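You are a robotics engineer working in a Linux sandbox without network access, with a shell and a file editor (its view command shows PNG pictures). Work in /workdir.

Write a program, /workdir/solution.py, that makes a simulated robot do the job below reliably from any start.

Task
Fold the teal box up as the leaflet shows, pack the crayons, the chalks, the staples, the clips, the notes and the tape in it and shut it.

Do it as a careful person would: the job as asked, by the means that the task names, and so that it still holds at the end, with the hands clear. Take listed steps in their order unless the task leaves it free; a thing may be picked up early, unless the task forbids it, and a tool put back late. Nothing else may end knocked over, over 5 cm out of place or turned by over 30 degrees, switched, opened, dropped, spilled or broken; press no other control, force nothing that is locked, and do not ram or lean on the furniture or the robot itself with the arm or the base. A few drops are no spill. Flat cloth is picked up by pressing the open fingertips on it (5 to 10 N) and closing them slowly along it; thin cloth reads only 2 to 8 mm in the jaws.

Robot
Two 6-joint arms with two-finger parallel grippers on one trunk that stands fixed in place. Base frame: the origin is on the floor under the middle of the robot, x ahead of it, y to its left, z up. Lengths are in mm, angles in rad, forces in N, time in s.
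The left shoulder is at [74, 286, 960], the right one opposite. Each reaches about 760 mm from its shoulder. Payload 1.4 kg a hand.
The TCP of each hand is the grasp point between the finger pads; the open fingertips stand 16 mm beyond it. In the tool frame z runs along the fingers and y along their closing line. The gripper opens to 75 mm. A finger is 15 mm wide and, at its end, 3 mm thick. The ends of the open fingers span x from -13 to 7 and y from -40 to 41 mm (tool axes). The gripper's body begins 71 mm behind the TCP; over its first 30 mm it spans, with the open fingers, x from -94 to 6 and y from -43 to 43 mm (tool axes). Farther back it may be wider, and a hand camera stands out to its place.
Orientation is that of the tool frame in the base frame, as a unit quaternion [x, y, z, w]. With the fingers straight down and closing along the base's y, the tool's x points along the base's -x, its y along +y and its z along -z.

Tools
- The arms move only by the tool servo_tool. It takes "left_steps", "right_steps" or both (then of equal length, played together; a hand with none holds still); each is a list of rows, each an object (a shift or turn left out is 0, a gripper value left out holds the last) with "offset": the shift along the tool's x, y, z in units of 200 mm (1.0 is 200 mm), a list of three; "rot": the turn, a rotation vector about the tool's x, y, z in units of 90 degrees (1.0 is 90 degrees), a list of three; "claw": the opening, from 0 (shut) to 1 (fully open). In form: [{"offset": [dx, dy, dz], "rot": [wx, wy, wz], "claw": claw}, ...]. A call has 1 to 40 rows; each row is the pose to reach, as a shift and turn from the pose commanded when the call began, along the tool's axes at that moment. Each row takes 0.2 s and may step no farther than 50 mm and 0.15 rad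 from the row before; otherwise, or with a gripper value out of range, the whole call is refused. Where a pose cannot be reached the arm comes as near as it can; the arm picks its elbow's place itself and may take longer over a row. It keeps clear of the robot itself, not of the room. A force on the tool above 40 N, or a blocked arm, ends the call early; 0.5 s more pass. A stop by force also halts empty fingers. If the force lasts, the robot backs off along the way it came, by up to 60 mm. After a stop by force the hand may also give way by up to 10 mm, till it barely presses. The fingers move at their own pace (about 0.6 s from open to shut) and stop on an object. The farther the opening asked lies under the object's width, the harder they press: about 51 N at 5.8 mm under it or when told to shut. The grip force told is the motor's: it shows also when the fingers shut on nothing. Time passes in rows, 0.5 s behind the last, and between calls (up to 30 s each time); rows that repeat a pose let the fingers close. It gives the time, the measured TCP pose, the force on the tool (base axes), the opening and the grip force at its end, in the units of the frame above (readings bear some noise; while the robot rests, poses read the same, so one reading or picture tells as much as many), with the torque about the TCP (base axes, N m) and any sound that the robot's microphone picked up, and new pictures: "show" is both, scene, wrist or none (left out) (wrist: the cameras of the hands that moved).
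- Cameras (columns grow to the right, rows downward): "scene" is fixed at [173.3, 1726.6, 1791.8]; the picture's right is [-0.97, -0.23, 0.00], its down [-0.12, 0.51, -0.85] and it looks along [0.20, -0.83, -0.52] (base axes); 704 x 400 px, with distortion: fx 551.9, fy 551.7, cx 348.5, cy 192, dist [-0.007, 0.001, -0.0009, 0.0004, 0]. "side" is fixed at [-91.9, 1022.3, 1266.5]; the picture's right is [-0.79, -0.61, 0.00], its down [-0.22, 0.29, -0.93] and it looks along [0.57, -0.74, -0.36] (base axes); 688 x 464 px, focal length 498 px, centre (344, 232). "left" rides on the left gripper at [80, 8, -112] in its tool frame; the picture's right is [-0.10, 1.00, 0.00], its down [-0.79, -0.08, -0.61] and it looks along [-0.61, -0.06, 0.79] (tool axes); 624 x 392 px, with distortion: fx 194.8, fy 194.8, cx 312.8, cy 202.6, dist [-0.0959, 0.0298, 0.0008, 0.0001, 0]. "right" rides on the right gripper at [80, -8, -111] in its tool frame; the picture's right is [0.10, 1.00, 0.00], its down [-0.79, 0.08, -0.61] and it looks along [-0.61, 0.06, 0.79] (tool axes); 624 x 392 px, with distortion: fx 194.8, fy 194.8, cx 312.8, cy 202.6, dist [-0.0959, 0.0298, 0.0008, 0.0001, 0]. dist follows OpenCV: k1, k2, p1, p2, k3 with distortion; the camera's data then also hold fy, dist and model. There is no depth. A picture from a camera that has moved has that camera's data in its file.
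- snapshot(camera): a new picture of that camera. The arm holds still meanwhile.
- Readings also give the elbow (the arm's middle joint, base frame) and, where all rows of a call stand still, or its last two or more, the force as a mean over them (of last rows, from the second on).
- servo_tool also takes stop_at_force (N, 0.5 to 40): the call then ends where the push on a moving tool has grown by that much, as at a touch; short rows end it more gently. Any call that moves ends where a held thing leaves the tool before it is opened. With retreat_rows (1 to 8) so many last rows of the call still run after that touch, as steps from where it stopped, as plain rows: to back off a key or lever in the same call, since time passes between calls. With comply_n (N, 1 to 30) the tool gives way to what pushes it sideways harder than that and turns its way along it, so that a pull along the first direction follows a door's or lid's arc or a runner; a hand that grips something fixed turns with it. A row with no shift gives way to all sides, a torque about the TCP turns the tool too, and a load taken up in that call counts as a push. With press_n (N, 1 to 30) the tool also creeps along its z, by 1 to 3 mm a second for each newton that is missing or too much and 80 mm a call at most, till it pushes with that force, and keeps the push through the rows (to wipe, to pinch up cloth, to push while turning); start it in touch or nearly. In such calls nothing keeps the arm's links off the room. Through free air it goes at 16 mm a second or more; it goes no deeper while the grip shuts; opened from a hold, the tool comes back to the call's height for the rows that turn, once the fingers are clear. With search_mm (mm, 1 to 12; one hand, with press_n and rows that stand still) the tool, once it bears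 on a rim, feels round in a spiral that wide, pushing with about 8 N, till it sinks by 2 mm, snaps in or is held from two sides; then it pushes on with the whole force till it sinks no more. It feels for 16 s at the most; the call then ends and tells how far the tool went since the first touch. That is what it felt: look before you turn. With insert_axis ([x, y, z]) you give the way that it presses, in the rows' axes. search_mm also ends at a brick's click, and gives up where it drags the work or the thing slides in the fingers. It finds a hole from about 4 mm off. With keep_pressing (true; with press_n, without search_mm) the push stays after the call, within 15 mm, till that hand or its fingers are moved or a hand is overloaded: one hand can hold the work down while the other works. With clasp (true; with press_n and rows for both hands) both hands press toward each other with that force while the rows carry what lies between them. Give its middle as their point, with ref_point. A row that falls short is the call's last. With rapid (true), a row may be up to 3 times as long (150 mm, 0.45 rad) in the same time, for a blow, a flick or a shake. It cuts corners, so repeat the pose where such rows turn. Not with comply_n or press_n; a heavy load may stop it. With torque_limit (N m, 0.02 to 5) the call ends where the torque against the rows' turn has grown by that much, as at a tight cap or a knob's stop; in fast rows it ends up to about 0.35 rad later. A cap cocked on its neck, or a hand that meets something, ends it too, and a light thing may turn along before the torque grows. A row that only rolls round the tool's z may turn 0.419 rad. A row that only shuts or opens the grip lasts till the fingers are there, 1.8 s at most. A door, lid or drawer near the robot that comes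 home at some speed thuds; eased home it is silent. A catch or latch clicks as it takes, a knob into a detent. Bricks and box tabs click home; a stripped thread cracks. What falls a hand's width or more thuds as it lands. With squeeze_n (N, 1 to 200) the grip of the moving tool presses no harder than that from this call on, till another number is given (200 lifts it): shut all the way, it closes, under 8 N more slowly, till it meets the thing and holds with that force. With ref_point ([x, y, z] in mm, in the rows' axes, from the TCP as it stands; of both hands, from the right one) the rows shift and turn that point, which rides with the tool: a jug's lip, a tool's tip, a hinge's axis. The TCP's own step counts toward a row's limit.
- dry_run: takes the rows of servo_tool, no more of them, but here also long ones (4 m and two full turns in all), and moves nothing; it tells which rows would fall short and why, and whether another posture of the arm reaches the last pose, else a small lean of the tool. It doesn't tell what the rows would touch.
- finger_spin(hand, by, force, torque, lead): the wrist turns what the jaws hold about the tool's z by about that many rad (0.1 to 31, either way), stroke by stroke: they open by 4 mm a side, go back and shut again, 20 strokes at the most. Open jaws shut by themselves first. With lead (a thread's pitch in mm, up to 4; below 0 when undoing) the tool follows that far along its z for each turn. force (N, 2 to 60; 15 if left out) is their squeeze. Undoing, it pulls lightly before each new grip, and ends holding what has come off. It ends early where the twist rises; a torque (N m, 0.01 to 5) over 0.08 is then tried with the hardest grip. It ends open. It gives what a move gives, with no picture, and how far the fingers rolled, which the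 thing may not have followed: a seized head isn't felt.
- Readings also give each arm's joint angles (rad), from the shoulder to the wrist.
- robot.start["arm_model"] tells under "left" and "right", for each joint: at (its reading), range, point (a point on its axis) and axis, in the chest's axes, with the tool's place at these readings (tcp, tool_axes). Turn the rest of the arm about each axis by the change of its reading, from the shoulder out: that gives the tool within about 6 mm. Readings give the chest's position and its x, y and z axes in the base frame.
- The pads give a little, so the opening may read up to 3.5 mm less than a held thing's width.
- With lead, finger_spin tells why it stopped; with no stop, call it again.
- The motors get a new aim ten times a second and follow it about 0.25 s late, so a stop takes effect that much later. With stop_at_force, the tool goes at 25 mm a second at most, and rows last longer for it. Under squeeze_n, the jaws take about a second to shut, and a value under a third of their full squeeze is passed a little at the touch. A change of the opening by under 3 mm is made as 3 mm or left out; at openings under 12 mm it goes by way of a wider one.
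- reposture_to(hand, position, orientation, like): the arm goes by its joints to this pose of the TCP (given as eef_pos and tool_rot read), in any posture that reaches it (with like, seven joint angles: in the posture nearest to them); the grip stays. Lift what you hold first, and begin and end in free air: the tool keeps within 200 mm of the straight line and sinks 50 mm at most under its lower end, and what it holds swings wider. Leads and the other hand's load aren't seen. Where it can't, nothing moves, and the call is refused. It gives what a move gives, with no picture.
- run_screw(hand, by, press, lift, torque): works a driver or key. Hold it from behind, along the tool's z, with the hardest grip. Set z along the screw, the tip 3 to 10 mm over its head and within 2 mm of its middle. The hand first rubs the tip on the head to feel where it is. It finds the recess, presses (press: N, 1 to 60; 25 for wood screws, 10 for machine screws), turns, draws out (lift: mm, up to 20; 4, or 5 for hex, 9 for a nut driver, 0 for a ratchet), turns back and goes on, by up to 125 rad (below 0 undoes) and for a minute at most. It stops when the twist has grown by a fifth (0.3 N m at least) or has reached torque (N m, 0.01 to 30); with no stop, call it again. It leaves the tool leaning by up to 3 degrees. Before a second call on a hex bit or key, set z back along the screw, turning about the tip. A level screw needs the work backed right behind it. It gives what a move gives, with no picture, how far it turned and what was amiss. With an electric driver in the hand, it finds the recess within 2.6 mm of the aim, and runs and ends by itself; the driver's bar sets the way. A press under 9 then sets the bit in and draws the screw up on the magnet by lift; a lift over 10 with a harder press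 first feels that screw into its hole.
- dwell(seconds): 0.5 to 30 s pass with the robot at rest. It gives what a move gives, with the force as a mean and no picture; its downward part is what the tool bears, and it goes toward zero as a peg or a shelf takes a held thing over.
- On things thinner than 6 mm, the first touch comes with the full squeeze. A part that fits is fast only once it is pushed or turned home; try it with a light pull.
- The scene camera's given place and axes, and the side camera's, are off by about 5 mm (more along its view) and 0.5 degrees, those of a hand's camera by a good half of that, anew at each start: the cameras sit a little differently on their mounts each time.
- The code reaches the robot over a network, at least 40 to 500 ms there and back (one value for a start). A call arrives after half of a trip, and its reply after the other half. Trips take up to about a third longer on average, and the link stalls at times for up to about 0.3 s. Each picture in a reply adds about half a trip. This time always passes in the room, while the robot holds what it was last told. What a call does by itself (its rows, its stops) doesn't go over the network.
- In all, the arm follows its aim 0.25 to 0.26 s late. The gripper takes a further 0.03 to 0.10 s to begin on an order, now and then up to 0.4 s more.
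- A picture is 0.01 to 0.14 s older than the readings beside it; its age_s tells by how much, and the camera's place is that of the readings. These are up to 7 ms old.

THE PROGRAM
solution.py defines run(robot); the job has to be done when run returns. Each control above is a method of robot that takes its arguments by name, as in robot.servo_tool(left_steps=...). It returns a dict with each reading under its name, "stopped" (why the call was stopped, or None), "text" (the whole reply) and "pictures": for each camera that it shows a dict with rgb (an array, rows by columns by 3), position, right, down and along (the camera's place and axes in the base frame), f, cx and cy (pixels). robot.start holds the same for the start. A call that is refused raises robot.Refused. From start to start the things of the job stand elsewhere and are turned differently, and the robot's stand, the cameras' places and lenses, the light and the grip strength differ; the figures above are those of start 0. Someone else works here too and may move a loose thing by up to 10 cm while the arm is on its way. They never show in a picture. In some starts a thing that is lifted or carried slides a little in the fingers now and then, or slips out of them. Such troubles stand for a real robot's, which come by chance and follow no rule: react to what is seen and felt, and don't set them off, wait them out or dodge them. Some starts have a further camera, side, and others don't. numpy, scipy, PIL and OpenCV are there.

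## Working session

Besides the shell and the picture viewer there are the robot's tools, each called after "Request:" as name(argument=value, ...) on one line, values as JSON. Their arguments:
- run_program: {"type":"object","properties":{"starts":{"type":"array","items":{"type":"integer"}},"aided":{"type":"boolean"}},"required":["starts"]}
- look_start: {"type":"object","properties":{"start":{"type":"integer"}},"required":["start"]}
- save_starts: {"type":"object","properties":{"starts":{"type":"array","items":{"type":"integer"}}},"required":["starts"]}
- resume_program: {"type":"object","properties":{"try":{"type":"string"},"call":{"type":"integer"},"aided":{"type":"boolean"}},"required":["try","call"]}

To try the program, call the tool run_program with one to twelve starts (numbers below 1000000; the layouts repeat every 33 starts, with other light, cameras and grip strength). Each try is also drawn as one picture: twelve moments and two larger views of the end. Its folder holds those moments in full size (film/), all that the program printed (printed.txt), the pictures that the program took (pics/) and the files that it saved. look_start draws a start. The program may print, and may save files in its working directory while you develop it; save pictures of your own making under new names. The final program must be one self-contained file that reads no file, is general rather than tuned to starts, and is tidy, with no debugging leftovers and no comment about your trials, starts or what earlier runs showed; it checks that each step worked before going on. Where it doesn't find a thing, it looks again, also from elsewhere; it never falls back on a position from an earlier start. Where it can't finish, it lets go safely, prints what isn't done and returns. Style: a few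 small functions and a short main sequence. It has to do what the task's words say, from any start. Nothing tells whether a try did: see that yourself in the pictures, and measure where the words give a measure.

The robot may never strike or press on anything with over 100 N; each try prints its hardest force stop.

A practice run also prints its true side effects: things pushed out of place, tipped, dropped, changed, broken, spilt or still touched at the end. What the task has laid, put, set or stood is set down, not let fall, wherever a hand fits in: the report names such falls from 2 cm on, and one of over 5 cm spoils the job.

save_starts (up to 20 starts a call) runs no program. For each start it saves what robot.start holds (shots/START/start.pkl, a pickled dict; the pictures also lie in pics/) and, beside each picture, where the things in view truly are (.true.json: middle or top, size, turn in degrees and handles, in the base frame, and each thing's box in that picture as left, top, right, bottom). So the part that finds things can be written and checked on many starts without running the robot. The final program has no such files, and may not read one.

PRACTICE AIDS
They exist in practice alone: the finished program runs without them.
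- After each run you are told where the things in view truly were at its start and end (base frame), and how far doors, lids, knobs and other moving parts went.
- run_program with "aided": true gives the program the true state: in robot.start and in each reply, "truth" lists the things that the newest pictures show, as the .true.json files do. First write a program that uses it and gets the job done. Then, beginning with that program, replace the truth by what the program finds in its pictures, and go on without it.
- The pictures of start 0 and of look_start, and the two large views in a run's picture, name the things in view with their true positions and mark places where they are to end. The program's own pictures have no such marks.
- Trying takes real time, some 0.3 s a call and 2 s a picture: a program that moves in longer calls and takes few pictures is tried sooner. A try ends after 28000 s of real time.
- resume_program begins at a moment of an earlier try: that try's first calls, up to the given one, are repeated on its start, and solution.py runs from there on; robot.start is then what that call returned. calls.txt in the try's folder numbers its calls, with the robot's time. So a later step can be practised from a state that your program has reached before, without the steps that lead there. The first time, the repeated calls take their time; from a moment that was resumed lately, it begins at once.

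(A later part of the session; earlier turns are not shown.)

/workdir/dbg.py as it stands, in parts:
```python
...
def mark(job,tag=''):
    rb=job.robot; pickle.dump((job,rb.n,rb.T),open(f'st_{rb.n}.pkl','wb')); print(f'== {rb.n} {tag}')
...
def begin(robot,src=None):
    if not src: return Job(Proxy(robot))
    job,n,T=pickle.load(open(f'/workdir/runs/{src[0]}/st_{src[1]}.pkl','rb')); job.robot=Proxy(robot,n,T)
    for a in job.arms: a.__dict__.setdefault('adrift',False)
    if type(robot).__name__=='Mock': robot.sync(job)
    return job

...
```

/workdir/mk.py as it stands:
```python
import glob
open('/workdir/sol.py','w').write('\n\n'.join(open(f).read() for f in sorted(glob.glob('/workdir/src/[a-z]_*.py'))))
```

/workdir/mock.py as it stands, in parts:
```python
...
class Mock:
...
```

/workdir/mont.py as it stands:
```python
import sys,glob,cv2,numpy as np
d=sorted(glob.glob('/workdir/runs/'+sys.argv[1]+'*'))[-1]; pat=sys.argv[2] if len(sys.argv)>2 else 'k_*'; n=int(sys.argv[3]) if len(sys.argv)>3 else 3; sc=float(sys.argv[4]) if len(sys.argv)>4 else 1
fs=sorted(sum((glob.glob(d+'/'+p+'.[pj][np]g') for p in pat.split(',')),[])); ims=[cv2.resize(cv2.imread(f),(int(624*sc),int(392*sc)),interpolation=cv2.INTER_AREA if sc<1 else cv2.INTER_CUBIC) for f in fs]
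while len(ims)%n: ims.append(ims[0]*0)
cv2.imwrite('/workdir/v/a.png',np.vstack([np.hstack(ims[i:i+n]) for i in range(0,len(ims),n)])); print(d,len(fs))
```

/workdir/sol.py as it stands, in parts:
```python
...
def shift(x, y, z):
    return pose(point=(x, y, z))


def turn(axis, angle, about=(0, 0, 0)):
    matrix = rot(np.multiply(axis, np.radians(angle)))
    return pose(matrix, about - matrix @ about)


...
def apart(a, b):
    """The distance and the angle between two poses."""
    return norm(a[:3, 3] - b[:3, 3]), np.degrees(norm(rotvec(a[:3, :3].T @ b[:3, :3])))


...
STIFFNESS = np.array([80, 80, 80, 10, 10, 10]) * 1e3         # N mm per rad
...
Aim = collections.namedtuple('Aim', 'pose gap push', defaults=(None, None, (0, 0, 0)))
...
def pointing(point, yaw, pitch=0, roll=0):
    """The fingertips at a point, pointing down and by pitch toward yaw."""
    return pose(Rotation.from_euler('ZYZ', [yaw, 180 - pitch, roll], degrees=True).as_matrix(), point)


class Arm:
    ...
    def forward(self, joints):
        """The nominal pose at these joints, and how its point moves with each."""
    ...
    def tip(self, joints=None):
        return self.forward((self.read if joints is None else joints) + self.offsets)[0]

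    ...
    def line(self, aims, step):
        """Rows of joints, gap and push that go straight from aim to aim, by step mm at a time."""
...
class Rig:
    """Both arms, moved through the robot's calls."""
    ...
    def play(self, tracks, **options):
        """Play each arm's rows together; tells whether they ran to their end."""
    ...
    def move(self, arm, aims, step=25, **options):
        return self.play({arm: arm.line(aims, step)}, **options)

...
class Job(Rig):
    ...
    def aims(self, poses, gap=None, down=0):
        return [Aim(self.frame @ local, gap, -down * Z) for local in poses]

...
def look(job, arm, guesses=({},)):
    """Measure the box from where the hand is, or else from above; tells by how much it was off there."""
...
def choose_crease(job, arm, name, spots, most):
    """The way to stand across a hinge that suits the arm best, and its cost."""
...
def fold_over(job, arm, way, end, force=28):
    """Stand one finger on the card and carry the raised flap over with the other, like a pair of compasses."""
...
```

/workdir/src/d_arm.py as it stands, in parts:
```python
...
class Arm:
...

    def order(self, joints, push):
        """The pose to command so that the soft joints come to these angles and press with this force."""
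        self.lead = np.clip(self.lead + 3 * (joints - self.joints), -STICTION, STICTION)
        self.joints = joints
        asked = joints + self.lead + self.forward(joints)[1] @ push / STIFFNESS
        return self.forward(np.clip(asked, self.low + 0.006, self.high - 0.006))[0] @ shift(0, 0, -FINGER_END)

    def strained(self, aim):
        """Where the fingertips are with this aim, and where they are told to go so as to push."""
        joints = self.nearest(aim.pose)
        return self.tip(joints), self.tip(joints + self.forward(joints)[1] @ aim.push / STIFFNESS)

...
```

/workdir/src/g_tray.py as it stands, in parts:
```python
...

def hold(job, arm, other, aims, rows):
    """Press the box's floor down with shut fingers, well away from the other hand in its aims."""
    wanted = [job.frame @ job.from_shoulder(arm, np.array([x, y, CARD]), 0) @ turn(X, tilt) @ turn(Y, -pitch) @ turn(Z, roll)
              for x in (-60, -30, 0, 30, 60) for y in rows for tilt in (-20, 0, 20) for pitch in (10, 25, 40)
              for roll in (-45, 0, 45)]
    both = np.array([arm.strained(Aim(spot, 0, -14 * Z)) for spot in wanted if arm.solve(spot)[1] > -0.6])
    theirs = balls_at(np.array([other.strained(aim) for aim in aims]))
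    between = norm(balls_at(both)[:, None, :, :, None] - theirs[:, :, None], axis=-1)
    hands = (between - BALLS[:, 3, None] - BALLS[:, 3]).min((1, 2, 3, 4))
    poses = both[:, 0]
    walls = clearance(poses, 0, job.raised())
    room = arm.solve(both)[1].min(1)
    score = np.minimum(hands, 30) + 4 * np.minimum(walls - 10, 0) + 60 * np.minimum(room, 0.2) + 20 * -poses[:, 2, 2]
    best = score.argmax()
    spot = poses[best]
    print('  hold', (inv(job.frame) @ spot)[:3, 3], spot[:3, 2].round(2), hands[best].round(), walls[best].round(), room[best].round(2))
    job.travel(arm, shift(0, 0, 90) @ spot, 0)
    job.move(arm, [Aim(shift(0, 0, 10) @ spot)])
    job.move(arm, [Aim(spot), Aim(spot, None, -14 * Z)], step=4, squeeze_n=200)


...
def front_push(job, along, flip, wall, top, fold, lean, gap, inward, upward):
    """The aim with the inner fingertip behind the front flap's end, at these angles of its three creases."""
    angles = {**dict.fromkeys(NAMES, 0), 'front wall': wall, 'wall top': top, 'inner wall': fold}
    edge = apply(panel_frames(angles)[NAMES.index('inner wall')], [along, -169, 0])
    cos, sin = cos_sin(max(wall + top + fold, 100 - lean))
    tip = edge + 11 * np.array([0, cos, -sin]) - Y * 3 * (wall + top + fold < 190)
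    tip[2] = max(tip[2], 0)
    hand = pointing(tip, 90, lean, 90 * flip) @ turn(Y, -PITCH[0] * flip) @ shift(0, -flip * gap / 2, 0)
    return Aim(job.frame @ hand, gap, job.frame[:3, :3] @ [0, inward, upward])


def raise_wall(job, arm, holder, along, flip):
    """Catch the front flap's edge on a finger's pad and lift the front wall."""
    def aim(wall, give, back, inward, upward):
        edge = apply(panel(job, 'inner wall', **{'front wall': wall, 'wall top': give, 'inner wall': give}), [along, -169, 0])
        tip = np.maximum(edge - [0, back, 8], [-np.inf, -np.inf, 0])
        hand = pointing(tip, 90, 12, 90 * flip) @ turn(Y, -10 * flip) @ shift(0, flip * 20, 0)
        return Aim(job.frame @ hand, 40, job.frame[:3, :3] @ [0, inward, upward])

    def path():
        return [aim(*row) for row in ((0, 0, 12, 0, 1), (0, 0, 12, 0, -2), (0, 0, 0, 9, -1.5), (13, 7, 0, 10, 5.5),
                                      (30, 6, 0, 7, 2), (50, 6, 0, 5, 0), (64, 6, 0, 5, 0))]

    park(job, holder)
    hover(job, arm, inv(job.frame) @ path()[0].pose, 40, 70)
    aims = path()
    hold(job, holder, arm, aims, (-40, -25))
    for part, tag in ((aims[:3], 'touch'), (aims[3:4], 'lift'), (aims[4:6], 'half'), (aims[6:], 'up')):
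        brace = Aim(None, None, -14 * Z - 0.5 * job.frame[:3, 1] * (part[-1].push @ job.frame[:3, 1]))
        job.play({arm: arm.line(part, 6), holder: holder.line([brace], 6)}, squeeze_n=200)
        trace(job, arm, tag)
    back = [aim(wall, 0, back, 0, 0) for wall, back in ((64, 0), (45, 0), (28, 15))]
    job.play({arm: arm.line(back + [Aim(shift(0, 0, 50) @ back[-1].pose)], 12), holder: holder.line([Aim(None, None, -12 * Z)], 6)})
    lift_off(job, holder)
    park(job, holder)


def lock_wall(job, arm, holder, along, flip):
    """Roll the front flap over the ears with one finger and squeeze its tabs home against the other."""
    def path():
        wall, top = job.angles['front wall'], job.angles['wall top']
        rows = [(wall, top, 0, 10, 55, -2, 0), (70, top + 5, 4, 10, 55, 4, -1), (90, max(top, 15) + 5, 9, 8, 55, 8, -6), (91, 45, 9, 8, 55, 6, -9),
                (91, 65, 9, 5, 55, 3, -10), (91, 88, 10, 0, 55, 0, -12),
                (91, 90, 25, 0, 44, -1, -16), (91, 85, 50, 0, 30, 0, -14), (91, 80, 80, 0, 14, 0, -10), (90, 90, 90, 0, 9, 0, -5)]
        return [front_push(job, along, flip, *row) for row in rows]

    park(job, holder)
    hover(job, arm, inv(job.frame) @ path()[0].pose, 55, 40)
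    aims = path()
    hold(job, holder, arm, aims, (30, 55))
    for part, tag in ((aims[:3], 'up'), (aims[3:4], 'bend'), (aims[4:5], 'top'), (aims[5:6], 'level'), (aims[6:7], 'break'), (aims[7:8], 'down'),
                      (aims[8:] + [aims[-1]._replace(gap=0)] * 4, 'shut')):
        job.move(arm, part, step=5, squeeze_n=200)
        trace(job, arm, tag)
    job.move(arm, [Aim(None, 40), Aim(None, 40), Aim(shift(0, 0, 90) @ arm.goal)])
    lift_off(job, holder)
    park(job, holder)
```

Request:
resume_program(try="050_start15", call=223, aided=true)

```text
start 15: the program crashed; ended at 552 s after 32 calls; force stops 1, the hardest at 40 N; side effects: none; picture: runs/052_start15/film.png
truly, at the start (base frame, mm): teal box middle [409.0, 184.0, 741.0], turned -99.0 degrees; crayons middle [448.0, -168.0, 761.0], turned 40.0 degrees; teal box inside top [410.0, 183.0, 743.0], turned -99.0 degrees; chalks middle [532.0, -97.0, 761.0], turned 40.0 degrees; staples middle [504.0, -235.0, 760.0], turned 40.0 degrees; clips middle [589.0, -165.0, 761.0], turned 40.0 degrees; notes middle [561.0, -303.0, 761.0], turned 40.0 degrees; tape middle [645.0, -232.0, 761.0], turned 40.0 degrees; teal box right front ear middle [290.0, 73.0, 741.0], turned to -0.0 degrees (shut 90.0, open 0.0); teal box right side middle [387.0, 56.0, 741.0], turned to 0.0 degrees (shut 90.0, open 0.0); teal box front wall middle [313.0, 200.0, 741.0], turned to -0.0 degrees (shut 90.0, open 0.0); teal box wall top middle [288.0, 204.0, 741.0], turned to -0.0 degrees (shut 90.0, open 0.0); teal box inner wall middle [263.0, 208.0, 741.0], turned to -0.0 degrees (shut 90.0, open 0.0); teal box right back ear middle [482.0, 41.0, 741.0], turned to 0.0 degrees (shut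 90.0, open 0.0); teal box back wall middle [504.0, 168.0, 741.0], turned to -0.0 degrees (shut 90.0, open 0.0); teal box left front ear middle [332.0, 327.0, 741.0], turned to -0.0 degrees (shut 90.0, open 0.0)
truly, at the end (base frame, mm): teal box middle [495.0, 143.0, 741.0], turned -91.0 degrees; crayons middle [448.0, -168.0, 761.0], turned 40.0 degrees; teal box inside top [496.0, 143.0, 743.0], turned -91.0 degrees; chalks middle [532.0, -97.0, 761.0], turned 40.0 degrees; staples middle [504.0, -235.0, 760.0], turned 40.0 degrees; clips middle [589.0, -165.0, 761.0], turned 40.0 degrees; notes middle [561.0, -303.0, 761.0], turned 40.0 degrees; tape middle [645.0, -232.0, 761.0], turned 40.0 degrees; teal box inner wall middle [347.0, 147.0, 742.0], turned to 0.0 degrees (shut 90.0, open 0.0); teal box wall top middle [372.0, 146.0, 742.0], turned to -0.0 degrees (shut 90.0, open 0.0); teal box front wall middle [398.0, 146.0, 742.0], turned to 0.1 degrees (shut 90.0, open 0.0); teal box left front ear middle [420.0, 224.0, 765.0], turned to 78.1 degrees (shut 90.0, open 0.0); teal box right front ear middle [416.0, 67.0, 764.0], turned to 78.8 degrees (shut 90.0, open 0.0); teal box left side middle [497.0, 250.0, 764.0], turned to 88.7 degrees (shut 90.0, open 0.0); teal box right side middle [492.0, 37.0, 764.0], turned to 89.6 degrees (shut 90.0, open 0.0); teal box back wall middle [591.0, 141.0, 742.0], turned to 0.0 degrees (shut 90.0, open 0.0)
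truly, parts that move: teal box right front ear turns from 90 (shut) to 0 (open) degrees: -0 at the start, -0 to 78.9 on the way, 78.8 at the end; teal box right side turns from 90 (shut) to 0 (open) degrees: 0 at the start, 0 to 89.6 on the way, 89.6 at the end; teal box front wall turns from 90 (shut) to 0 (open) degrees: -0 at the start, -0 to 0.1 on the way, 0.1 at the end; teal box wall top turns from 90 (shut) to 0 (open) degrees: -0 at the start, -0 to -0 on the way, -0 at the end; teal box inner wall turns from 90 (shut) to 0 (open) degrees: -0 at the start, -0 to -0 on the way, 0 at the end; teal box right back ear turns from 90 (shut) to 0 (open) degrees: 0 at the start, -45.1 to 0 on the way, -45.1 at the end; teal box back wall turns from 90 (shut) to 0 (open) degrees: -0 at the start, -0.1 to -0 on the way, 0 at the end; teal box left front ear turns from 90 (shut) to 0 (open) degrees: -0 at the start, -0 to 78.2 on the way, 78.1 at the end
227 seel ok 0.93/0.03 d[ 2.6 -2.2  3.1] rs:91 rfe:77 rbe:-43 ls:87 lfe:78 lbe:-42 | ls:88 lfe:78 lbe:-43 rfe:79 box 474,141,741 -86 t0
231 carried l [-108.3  -21.1   18.7] F [-0.7 -2.7  0.4] o 2.2 ls:89 lfe:78 lbe:-43 rfe:79 box 493,142,742 -91 t0
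234 seel ok 0.89/0.02 d[0.2 2.  3.4] rs:91 rfe:78 rbe:-43 ls:87 lfe:78 lbe:-42 | ls:89 lfe:78 lbe:-42 rfe:79 box 493,142,742 -91 t0
== 234 
237 seel ok 0.92/0.04 d[-1.6 -1.2 -3.8] rs:90 rfe:77 rbe:-43 ls:85 lfe:76 lbe:-42 | lfe:78 rfe:79 ls:89 rs:90 box 493,142,742 -91 t0
  hold [ 60.  -25.    3.1] [ 0.1  0.5 -0.8] 11.0 10.0 0.8
  ! 241 ['stopped in row 14 (left hand): the force on the tool passed its limit at 40 N (the readings are from after the stop); the commanded pose is now the me']
242 touch l [ -19.7 -161.1    8.8] F [-0.2 -0.5  2. ] o 40.3 rs:90 rfe:79 lfe:78 rbe:-45 box 494,143,741 -91 t0
  ! 243 ['stopped in row 5 (right hand): the arm was blocked (hand on the other arm); the commanded pose is now the measured one']
244 lift l [ -1.3 -77.3  67.1] F [-0.1  0.1  0.4] o 40.3 rs:90 rfe:79 lfe:78 rbe:-45 box 494,143,741 -91 t0
246 half l [-13.4 -69.4  92.5] F [-1.3 -4.   0.6] o 40.3 rs:90 rfe:79 lfe:78 rbe:-45 box 494,143,741 -91 t0
  ! 247 ['stopped in row 4 (right hand): the arm was blocked (hand on something outside); the commanded pose is now the measured one']
248 up l [-13.4 -49.4 104.7] F [-0.7  1.  -0.4] o 40.3 rs:90 rfe:79 lfe:78 rbe:-45 box 495,144,741 -91 t0
255 seel ok 0.92/0.03 d[ 1.2  1.1 -0.4] rs:90 rfe:77 rbe:-43 ls:85 lfe:77 lbe:-42 | lfe:78 rfe:79 ls:89 rs:90 box 495,143,741 -91 t0
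== 255 
Traceback (most recent call last):
  File "solution.py", line 9, in run
    assert job.angles['front wall']>15
           ^^^^^^^^^^^^^^^^^^^^^^^^^^^
AssertionError
```

```bash
cd /workdir; grep -n "241\|240" runs/052_start15/calls.txt | cut -c1-300; python3 mont.py 052 'k_24[24]*' 2 1.3; ls runs/052_start15/film; python3 - <<'E'
import cv2,glob,numpy as np
f=sorted(glob.glob('/workdir/runs/052_start15/film/*'))
a=cv2.imread('/workdir/v/a.png'); b=np.hstack([cv2.resize(cv2.imread(x),(a.shape[1]//2,500)) for x in f[6:8]]); cv2.imwrite('/workdir/v/a.png',np.vstack([a[:,:b.shape[1]],b]))
E
```

```text
132:132 240.1 s servo_tool
133:133 241.3 s dwell
240:240 521.0 s servo_tool
241:241 524.8 s servo_tool
/workdir/runs/052_start15 2
00_478s.png
01_478s.png
02_503s.png
03_503s.png
04_503s.png
05_503s.png
06_533s.png
07_533s.png
08_533s.png
09_533s.png
10_552s.png
11_552s.png
```

View /workdir/v/a.png

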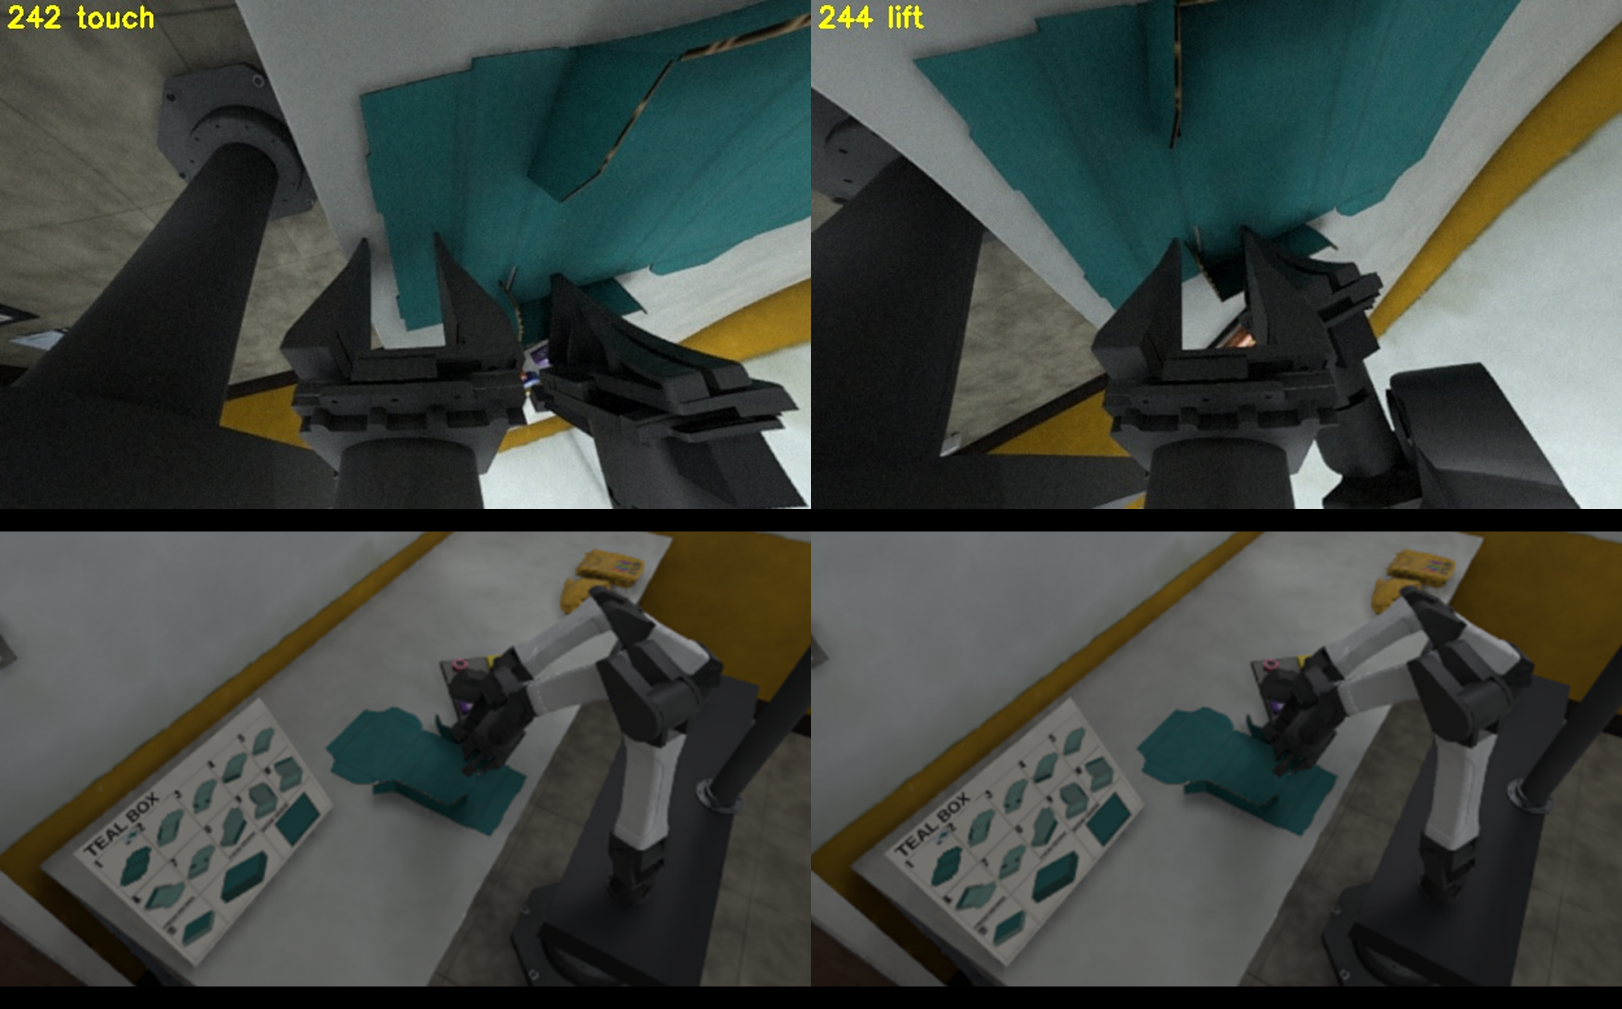

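```bash
cd /workdir; python3 - <<'E'
p='src/g_tray.py'; s=open(p).read()
s=s.replace("""    for part, tag in ((aims[:3], 'touch'), (aims[3:4], 'lift'), (aims[4:6], 'half'), (aims[6:], 'up')):
        brace = Aim(None, None, -14 * Z - 0.5 * job.frame[:3, 1] * (part[-1].push @ job.frame[:3, 1]))
        job.play({arm: arm.line(part, 6), holder: holder.line([brace], 6)}, squeeze_n=200)""","""    job.move(arm, [Aim(shift(0, 0, 8) @ aims[0].pose)])
    job.move(arm, aims[:2], step=1.5)
    for part, tag in ((aims[2:3], 'touch'), (aims[3:4], 'lift'), (aims[4:6], 'half'), (aims[6:], 'up')):
        brace = Aim(None, None, -14 * Z - 0.5 * job.frame[:3, 1] * (part[-1].push @ job.frame[:3, 1]))
        assert job.play({arm: arm.line(part, 3 if tag == 'touch' else 6), holder: holder.line([brace], 6)}, squeeze_n=200)""")
s=s.replace("((0, 0, 12, 0, 1), (0, 0, 12, 0, -2), (0, 0, 0, 9, -1.5)","((0, 0, 10, 0, 0), (0, 0, 10, 0, -2), (0, 0, 0, 9, -1.5)")
s=s.replace("(50, 6, 0, 5, 0), (64, 6, 0, 5, 0))","(42, 6, 0, 5, 1), (54, 6, 0, 5, 0))").replace("((64, 0), (45, 0), (28, 15))","((54, 0), (38, 0), (22, 15))")
s=s.replace("pointing(tip, 90, 12, 90 * flip) @ turn(Y, -10 * flip) @ shift(0, flip * 20, 0)","pointing(tip, 90, 14, 90 * flip) @ turn(Y, -15 * flip) @ shift(-5 * flip, flip * 15, 0)").replace("hand, 40, job","hand, 30, job").replace("path()[0].pose, 40, 70","path()[0].pose, 30, 70")
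s=s.replace("        job.move(arm, part, step=5, squeeze_n=200)","        assert job.move(arm, part, step=5, squeeze_n=200)")
open(p,'w').write(s)
E
python3 mk.py
cat > solution.py <<'E'
import sys; sys.path.insert(0,'/workdir')
from dbg import *
def run(robot):
    job=begin(robot,('052_start15',234)); arm=job.left
    raise_wall(job,arm,job.right,-20,1)
    look(job,arm,[{'front wall':a} for a in (0,25)]); mark(job)
    assert job.angles['front wall']>12
    lock_wall(job,arm,job.right,-20,1)
    look(job,arm,[{'front wall':90,'wall top':90,'inner wall':90,'left front ear':90,'right front ear':90,'left side':90,'right side':90},{'front wall':50,'wall top':45,'inner wall':30},{'front wall':50,'wall top':45,'inner wall':0}]); mark(job)
E
python3 mock.py 15 2>&1 | head -3
```

```text
237 seel ok 0.98/0.01 d[0.15 0.13 0.56] rs:91 rfe:77 rbe:-43 ls:87 lfe:78 lbe:-42 |  box 409,184,741 -99 t0
  hold [ 59.98 -24.98   3.05] [ 0.08  0.51 -0.85] 26.0 9.0 0.75
244 touch l [ 13.37 -82.66  40.26] F [0. 0. 0.] o 30.0  box 409,184,741 -99 t0
```

Request:
resume_program(try="052_start15", call=234, aided=true)

```text
start 15: the program crashed; ended at 527 s after 9 calls; force stops 0; side effects: pack is still touched; picture: runs/053_start15/film.png
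truly, at the start (base frame, mm): teal box middle [409.0, 184.0, 741.0], turned -99.0 degrees; crayons middle [448.0, -168.0, 761.0], turned 40.0 degrees; teal box inside top [410.0, 183.0, 743.0], turned -99.0 degrees; chalks middle [532.0, -97.0, 761.0], turned 40.0 degrees; staples middle [504.0, -235.0, 760.0], turned 40.0 degrees; clips middle [589.0, -165.0, 761.0], turned 40.0 degrees; notes middle [561.0, -303.0, 761.0], turned 40.0 degrees; tape middle [645.0, -232.0, 761.0], turned 40.0 degrees; teal box right front ear middle [290.0, 73.0, 741.0], turned to -0.0 degrees (shut 90.0, open 0.0); teal box right side middle [387.0, 56.0, 741.0], turned to 0.0 degrees (shut 90.0, open 0.0); teal box front wall middle [313.0, 200.0, 741.0], turned to -0.0 degrees (shut 90.0, open 0.0); teal box wall top middle [288.0, 204.0, 741.0], turned to -0.0 degrees (shut 90.0, open 0.0); teal box inner wall middle [263.0, 208.0, 741.0], turned to -0.0 degrees (shut 90.0, open 0.0); teal box right back ear middle [482.0, 41.0, 741.0], turned to 0.0 degrees (shut 90.0, open 0.0); teal box back wall middle [504.0, 168.0, 741.0], turned to -0.0 degrees (shut 90.0, open 0.0); teal box left front ear middle [332.0, 327.0, 741.0], turned to -0.0 degrees (shut 90.0, open 0.0)
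truly, at the end (base frame, mm): teal box middle [499.0, 141.0, 741.0], turned -94.0 degrees; crayons middle [448.0, -168.0, 761.0], turned 40.0 degrees; teal box inside top [501.0, 141.0, 743.0], turned -94.0 degrees; chalks middle [532.0, -97.0, 761.0], turned 40.0 degrees; staples middle [504.0, -235.0, 760.0], turned 40.0 degrees; clips middle [589.0, -165.0, 761.0], turned 40.0 degrees; notes middle [561.0, -303.0, 761.0], turned 40.0 degrees; tape middle [645.0, -232.0, 761.0], turned 40.0 degrees; teal box inner wall middle [351.0, 150.0, 742.0], turned to -0.0 degrees (shut 90.0, open 0.0); teal box wall top middle [377.0, 149.0, 742.0], turned to -0.0 degrees (shut 90.0, open 0.0); teal box right side middle [492.0, 35.0, 764.0], turned to 89.6 degrees (shut 90.0, open 0.0); teal box right front ear middle [418.0, 67.0, 764.0], turned to 78.8 degrees (shut 90.0, open 0.0); teal box front wall middle [402.0, 147.0, 742.0], turned to 0.0 degrees (shut 90.0, open 0.0); teal box left front ear middle [428.0, 225.0, 765.0], turned to 78.1 degrees (shut 90.0, open 0.0); teal box right back ear middle [580.0, 11.0, 764.0], turned to -45.1 degrees (shut 90.0, open 0.0); teal box back wall middle [596.0, 135.0, 741.0], turned to 0.0 degrees (shut 90.0, open 0.0)
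truly, parts that move: teal box right front ear turns from 90 (shut) to 0 (open) degrees: -0 at the start, -0 to 78.9 on the way, 78.8 at the end; teal box right side turns from 90 (shut) to 0 (open) degrees: 0 at the start, 0 to 89.6 on the way, 89.6 at the end; teal box front wall turns from 90 (shut) to 0 (open) degrees: -0 at the start, -0 to 0.1 on the way, 0 at the end; teal box wall top turns from 90 (shut) to 0 (open) degrees: -0 at the start, -0 to -0 on the way, -0 at the end; teal box inner wall turns from 90 (shut) to 0 (open) degrees: -0 at the start, -0 to -0 on the way, -0 at the end; teal box right back ear turns from 90 (shut) to 0 (open) degrees: 0 at the start, -45.1 to 0 on the way, -45.1 at the end; teal box back wall turns from 90 (shut) to 0 (open) degrees: -0 at the start, -0.1 to -0 on the way, 0 at the end; teal box left front ear turns from 90 (shut) to 0 (open) degrees: -0 at the start, -0 to 78.2 on the way, 78.1 at the end
237 seel ok 0.86/0.02 d[-1.6 -3.4 -4.6] rs:91 rfe:78 rbe:-43 ls:88 lfe:77 lbe:-42 | lfe:78 rfe:79 ls:89 rs:90 box 493,142,742 -91 t0
  hold [ 60.  -25.    3.1] [ 0.1  0.5 -0.8] 25.0 9.0 0.82
  ! 243 ['stopped in row 4 (right hand): the arm was blocked (hand on something outside); the commanded pose is now the measured one']
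Traceback (most recent call last):
  File "solution.py", line 5, in run
    raise_wall(job,arm,job.right,-20,1)
    ~~~~~~~~~~^^^^^^^^^^^^^^^^^^^^^^^^^
  File "/workdir/sol.py", line 959, in raise_wall
    assert job.play({arm: arm.line(part, 3 if tag == 'touch' else 6), holder: holder.line([brace], 6)}, squeeze_n=200)
           ~~~~~~~~^^^^^^^^^^^^^^^^^^^^^^^^^^^^^^^^^^^^^^^^^^^^^^^^^^^^^^^^^^^^^^^^^^^^^^^^^^^^^^^^^^^^^^^^^^^^^^^^^^^
AssertionError
```

```bash
cd /workdir; cat > /tmp/t.py <<'E'
import sys; sys.path.insert(0,'/workdir')
from dbg import *
import mock
sol.trace=lambda *a:None; VERB[0]=0
op=sol.Rig.play
def play(self,tracks,**k):
    r=op(self,tracks,**k)
    for a in tracks:
        if norm(a.push)>3: print(a.name,a.push,np.round(apart(a.command@shift(0,0,16),a.tip(a.joints)),1),np.round(apart(a.command,a.forward(a.joints)[0]@shift(0,0,-16)),1),(a.forward(a.joints)[1]@a.push/STIFFNESS*100))
    return r
sol.Rig.play=play
job=begin(mock.Mock(15),('052_start15',234)); raise_wall(job,job.left,job.right,-20,1)
job=begin(mock.Mock(15),('045_start15',180)); raise_wall(job,job.left,job.right,-35,1)
job=begin(mock.Mock(15),('047_start15',121)); fold_over(job,job.left,choose_crease(job,job.left,'right side',(-20,0,20),50)[0],170)
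E
cd /tmp/m; python3 /tmp/t.py; grep -h "blocked" /workdir/runs/*/printed.txt | cut -c1-160
```

```text
  hold [ 59.98 -24.98   3.05] [ 0.08  0.51 -0.85] 26.0 9.0 0.75
right [ -0.  -0. -14.] [105.2  14.5] [106.2  16. ] [ 0.    9.51  5.49 11.32  4.74  0.31]
left [ 8.99 -0.04 -1.53] [89.  15.7] [71.4 14. ] [ -1.63  -1.46  -4.06 -18.23   7.71  -3.63]
right [ -4.5    0.02 -13.98] [130.7  21.1] [132.6  22.5] [ 2.18 10.41  6.96 19.77 -1.01  2.28]
left [10.02 -0.02  5.46] [136.4  24.5] [117.   22.7] [ -1.83  -4.06  -6.43 -25.79   9.54  -4.88]
right [ -5.     0.02 -13.98] [133.8  21.9] [135.7  23.2] [ 2.42 10.51  7.13 20.71 -1.65  2.5 ]
left [ 5.   -0.01  0.98] [69.5 12.2] [52.6 10.3] [ -0.91  -1.2   -2.58 -11.84   4.17  -2.23]
right [ -2.5    0.01 -13.99] [118.8  18.1] [120.5  19.5] [ 1.21 10.01  6.31 16.01  1.55  1.4 ]
left [ 5.   -0.02 -0.02] [57.4  9.9] [40.8  8. ] [ -0.91  -0.74  -2.19 -11.21   3.85  -2.12]
right [ -2.5    0.01 -13.99] [118.8  18.1] [120.5  19.5] [ 1.21 10.01  6.31 16.01  1.55  1.4 ]
right [ -0.  -0. -12.] [91.3 12.3] [92.7 13.8] [0.   8.15 4.71 9.7  4.07 0.26]
  hold [ 59.98 -24.99   3.05] [ 0.06  0.52 -0.85] 36.0 13.0 1.0
right [ -0.  -0. -14.] [100.8  14.2] [102.1  15.6] [ 0.    9.11  5.3  11.32  4.71  0.32]
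left [ 9.   -0.07 -1.51] [90.1 15.8] [71.8 14. ] [ -1.44  -1.57  -4.17 -18.14   7.81  -3.63]
right [ -4.5    0.03 -13.99] [126.5  20.6] [128.7  22. ] [ 2.2   9.99  6.81 19.45 -1.3   2.3 ]
left [10.01 -0.04  5.49] [135.4  24.3] [115.1  22.5] [ -1.61  -3.85  -6.43 -25.71   9.64  -4.88]
right [ -5.     0.03 -13.99] [129.6  21.4] [131.8  22.7] [ 2.44 10.09  6.98 20.35 -1.96  2.52]
left [ 5.   -0.03  0.99] [69.9 12.2] [52.2 10.3] [ -0.8   -1.18  -2.62 -11.84   4.16  -2.23]
right [ -2.5    0.02 -14.  ] [114.5  17.7] [116.5  19. ] [ 1.22  9.6   6.14 15.84  1.37  1.42]
left [ 5.   -0.03 -0.01] [58.5  9.9] [41.2  8. ] [ -0.8   -0.77  -2.25 -11.24   3.82  -2.12]
right [ -2.5    0.02 -14.  ] [114.5  17.7] [116.5  19. ] [ 1.22  9.6   6.14 15.84  1.37  1.42]
right [ -0.  -0. -12.] [87.4 12. ] [89.1 13.5] [0.   7.81 4.54 9.71 4.04 0.28]
left [ -0.  -0. -24.] [81.6 13.8] [83.5 14.5] [ 0.   10.36  5.1  -4.79 23.44 -5.43]
left [ -0.  -0. -24.] [88.6 16.8] [86.3 16.8] [ 0.    9.88  4.16 -9.15 29.47 -7.1 ]
left [  1.08   6.92 -28.02] [91.  15.6] [96.3 16.7] [-3.05 12.45  6.7  -4.   23.55 -5.31]
  ! 13 ['stopped in row 11 (right hand): the arm was blocked (hand on something outside); the commanded pose is now the measured one']
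  ! 159 ['stopped in row 8 (left hand): the arm was blocked (hand on something outside); the commanded pose is now the measured one']
  ! 251 ['stopped in row 6 (right hand): the arm was blocked (hand on something outside); the commanded pose is now the measured one']
  ! 257 ['stopped in row 9 (right hand): the arm was blocked (hand on something outside); the commanded pose is now the measured one']
  ! 251 ['stopped in row 5 (right hand): the arm was blocked (hand on something outside); the commanded pose is now the measured one']
  ! 252 ['stopped in row 8 (right hand): the arm was blocked (hand on something outside); the commanded pose is now the measured one']
  ! 254 ['stopped in row 6 (right hand): the arm was blocked (hand on something outside); the commanded pose is now the measured one']
  ! 256 ['stopped in row 12 (left hand): the arm was blocked (arm near the other arm); the commanded pose is now the measured one']
  ! 258 ['stopped in row 21 (right hand): the arm was blocked (hand on something outside); the commanded pose is now the measured one']
  ! 260 ['stopped in row 5 (right hand): the arm was blocked (hand on something outside); the commanded pose is now the measured one']
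  ! 196 ['stopped in row 7 (right hand): the arm was blocked (hand on something outside); the commanded pose is now the measured one']
  ! 243 ['stopped in row 5 (right hand): the arm was blocked (hand on the other arm); the commanded pose is now the measured one']
  ! 247 ['stopped in row 4 (right hand): the arm was blocked (hand on something outside); the commanded pose is now the measured one']
  ! 243 ['stopped in row 4 (right hand): the arm was blocked (hand on something outside); the commanded pose is now the measured one']
```

```bash
cd /workdir
python3 - <<'E'
p='src/d_arm.py'; s=open(p).read()
s=s.replace("""        asked = joints + self.lead + self.forward(joints)[1] @ push / STIFFNESS
""","""        asked = joints + self.lead + self.give(joints, push)
""")
s=s.replace("self.tip(joints + self.forward(joints)[1] @ aim.push / STIFFNESS)","self.tip(joints + self.give(joints, aim.push))")
s=s.replace('''    def order(self''','''    def give(self, joints, push):
        """How far the soft joints give under a push, short of where the robot would take the arm for blocked."""
        slopes = self.forward(joints)[1]
        bend = slopes @ push / STIFFNESS
        return bend * min(1, 110 / max(norm(bend @ slopes), 1))

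    def order(self''')
open(p,'w').write(s)
p='src/g_tray.py'; s=open(p).read()
s=s.replace("def hold(job, arm, other, aims, rows):","def hold(job, arm, other, aims, rows, force=14, columns=(-60, -30, 0, 30, 60)):").replace("for x in (-60, -30, 0, 30, 60) for y","for x in columns for y")
s=s.replace("Aim(spot, 0, -14 * Z)","Aim(spot, 0, -force * Z)").replace("Aim(spot, None, -14 * Z)","Aim(spot, None, -force * Z)")
s=s.replace("[along, -169, 0])\n        tip = np.max","[along, -172, 0])\n        tip = np.max")
s=s.replace("turn(Y, -15 * flip) @ shift(-5 * flip, flip * 15, 0)","turn(Y, 12) @ shift(5, flip * 15, 0)")
s=s.replace("hold(job, holder, arm, aims, (-40, -25))","hold(job, holder, arm, aims, (-20, 0), 22, (20, 40))")
s=s.replace("brace = Aim(None, None, -14 * Z - 0.5 *","brace = Aim(None, None, -22 * Z - 0.3 *")
s=s.replace("(13, 7, 0, 10, 5.5)","(13, 7, 0, 9, 5)")
open(p,'w').write(s)
E
python3 mk.py
sed -i 's/raise_wall(job,arm,job.right,-20,1)/raise_wall(job,job.right,job.left,60,1); arm=job.right/; s/    lock_wall/    arm=job.left; lock_wall/' solution.py; python3 mock.py 15 2>&1 | head -6
```

```text
238 seer ok 0.97/0.01 d[ 0.52 -0.15  0.32] rs:91 rfe:76 rbe:-44 ls:87 lfe:78 lbe:-41 |  box 409,184,741 -99 t0
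  hold [19.99  0.05  3.15] [ 0.04 -0.38 -0.93] 41.0 27.0 0.83
245 touch r [ 58.4  -90.71  25.46] F [0. 0. 0.] o 30.0  box 409,184,741 -99 t0
247 lift r [ 34.94 -64.17  92.46] F [0. 0. 0.] o 30.0  box 409,184,741 -99 t0
249 half r [ 51.85 -76.57  96.41] F [0. 0. 0.] o 30.0  box 409,184,741 -99 t0
251 up r [ 57.28 -63.1  100.44] F [0. 0. 0.] o 30.0  box 409,184,741 -99 t0
```

Request:
resume_program(try="052_start15", call=234, aided=true)

```text
start 15: the program crashed; ended at 548 s after 22 calls; force stops 0; side effects: none; picture: runs/054_start15/film.png
truly, at the start (base frame, mm): teal box middle [409.0, 184.0, 741.0], turned -99.0 degrees; crayons middle [448.0, -168.0, 761.0], turned 40.0 degrees; teal box inside top [410.0, 183.0, 743.0], turned -99.0 degrees; chalks middle [532.0, -97.0, 761.0], turned 40.0 degrees; staples middle [504.0, -235.0, 760.0], turned 40.0 degrees; clips middle [589.0, -165.0, 761.0], turned 40.0 degrees; notes middle [561.0, -303.0, 761.0], turned 40.0 degrees; tape middle [645.0, -232.0, 761.0], turned 40.0 degrees; teal box right front ear middle [290.0, 73.0, 741.0], turned to -0.0 degrees (shut 90.0, open 0.0); teal box right side middle [387.0, 56.0, 741.0], turned to 0.0 degrees (shut 90.0, open 0.0); teal box front wall middle [313.0, 200.0, 741.0], turned to -0.0 degrees (shut 90.0, open 0.0); teal box wall top middle [288.0, 204.0, 741.0], turned to -0.0 degrees (shut 90.0, open 0.0); teal box inner wall middle [263.0, 208.0, 741.0], turned to -0.0 degrees (shut 90.0, open 0.0); teal box right back ear middle [482.0, 41.0, 741.0], turned to 0.0 degrees (shut 90.0, open 0.0); teal box back wall middle [504.0, 168.0, 741.0], turned to -0.0 degrees (shut 90.0, open 0.0); teal box left front ear middle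 [332.0, 327.0, 741.0], turned to -0.0 degrees (shut 90.0, open 0.0)
truly, at the end (base frame, mm): teal box middle [494.0, 142.0, 741.0], turned -91.0 degrees; crayons middle [448.0, -168.0, 761.0], turned 40.0 degrees; teal box inside top [495.0, 142.0, 743.0], turned -91.0 degrees; chalks middle [532.0, -97.0, 761.0], turned 40.0 degrees; staples middle [504.0, -235.0, 760.0], turned 40.0 degrees; clips middle [589.0, -165.0, 761.0], turned 40.0 degrees; notes middle [561.0, -303.0, 761.0], turned 40.0 degrees; tape middle [645.0, -232.0, 761.0], turned 40.0 degrees; teal box inner wall middle [346.0, 145.0, 742.0], turned to 0.8 degrees (shut 90.0, open 0.0); teal box right front ear middle [416.0, 65.0, 764.0], turned to 78.8 degrees (shut 90.0, open 0.0); teal box wall top middle [371.0, 144.0, 742.0], turned to 0.6 degrees (shut 90.0, open 0.0); teal box front wall middle [397.0, 144.0, 742.0], turned to 0.0 degrees (shut 90.0, open 0.0); teal box left front ear middle [419.0, 222.0, 765.0], turned to 78.1 degrees (shut 90.0, open 0.0); teal box right side middle [491.0, 35.0, 764.0], turned to 89.6 degrees (shut 90.0, open 0.0); teal box left side middle [496.0, 249.0, 764.0], turned to 88.7 degrees (shut 90.0, open 0.0); teal box right back ear middle [580.0, 15.0, 764.0], turned to -45.1 degrees (shut 90.0, open 0.0)
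truly, parts that move: teal box right front ear turns from 90 (shut) to 0 (open) degrees: -0 at the start, -0 to 78.9 on the way, 78.8 at the end; teal box right side turns from 90 (shut) to 0 (open) degrees: 0 at the start, 0 to 89.6 on the way, 89.6 at the end; teal box front wall turns from 90 (shut) to 0 (open) degrees: -0 at the start, -0 to 0.1 on the way, 0 at the end; teal box wall top turns from 90 (shut) to 0 (open) degrees: -0 at the start, -0 to 0.6 on the way, 0.6 at the end; teal box inner wall turns from 90 (shut) to 0 (open) degrees: -0 at the start, -0 to 0.8 on the way, 0.8 at the end; teal box right back ear turns from 90 (shut) to 0 (open) degrees: 0 at the start, -45.1 to 0 on the way, -45.1 at the end; teal box back wall turns from 90 (shut) to 0 (open) degrees: -0 at the start, -0.1 to 0.1 on the way, 0 at the end; teal box left front ear turns from 90 (shut) to 0 (open) degrees: -0 at the start, -0 to 78.2 on the way, 78.1 at the end
238 seer ok 0.91/0.02 d[-1.8 -2.2 -5.7] rs:91 rfe:77 rbe:-44 ls:89 lfe:77 lbe:-42 | rfe:79 lfe:78 rs:90 ls:89 rbe:-45 box 493,142,742 -91 t0
  hold [20.   0.   3.1] [ 0.  -0.4 -0.9] 40.0 28.0 0.85
245 touch r [  57.8 -157.1    7.6] F [  4.  -13.4   6. ] o 30.7 rfe:79 rs:90 lfe:78 ls:89 box 494,142,741 -91 t0
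247 lift r [ 28.9 -72.   96.3] F [-3.1  2.5 -0.8] o 30.1 rs:90 rfe:79 lfe:78 ls:89 box 494,142,741 -91 t0
249 half r [ 47.4 -86.3  92.7] F [-1.  -0.4 -1. ] o 30.1 rfe:79 rs:90 lfe:78 ls:89 box 494,142,741 -91 t0
251 up r [ 54.3 -73.3  95.9] F [ 2.7 -3.9  0.2] o 30.1 rfe:79 rs:90 lfe:78 ls:89 box 494,142,741 -91 t0
256 seer ok 0.93/0.02 d[-0.8  0.2  0.7] rs:91 rfe:77 rbe:-45 ls:89 lfe:77 lbe:-42 | rfe:79 lfe:78 rs:90 ls:89 rbe:-45 box 494,142,741 -91 t0
== 256 
Traceback (most recent call last):
  File "solution.py", line 7, in run
    assert job.angles['front wall']>12
           ^^^^^^^^^^^^^^^^^^^^^^^^^^^
AssertionError
```

```bash
cd /workdir; python3 - <<'E'
import cv2,numpy as np
a=cv2.imread('runs/054_start15/k_245_right.jpg'); b=cv2.imread('runs/054_start15/k_238_right.jpg')
z=cv2.resize(a[130:230,230:390],None,fx=6,fy=6,interpolation=cv2.INTER_CUBIC)
cv2.imwrite('v/a.png',np.hstack([cv2.resize(a,(955,600)),z]))
E
```

```text
(no output)
```

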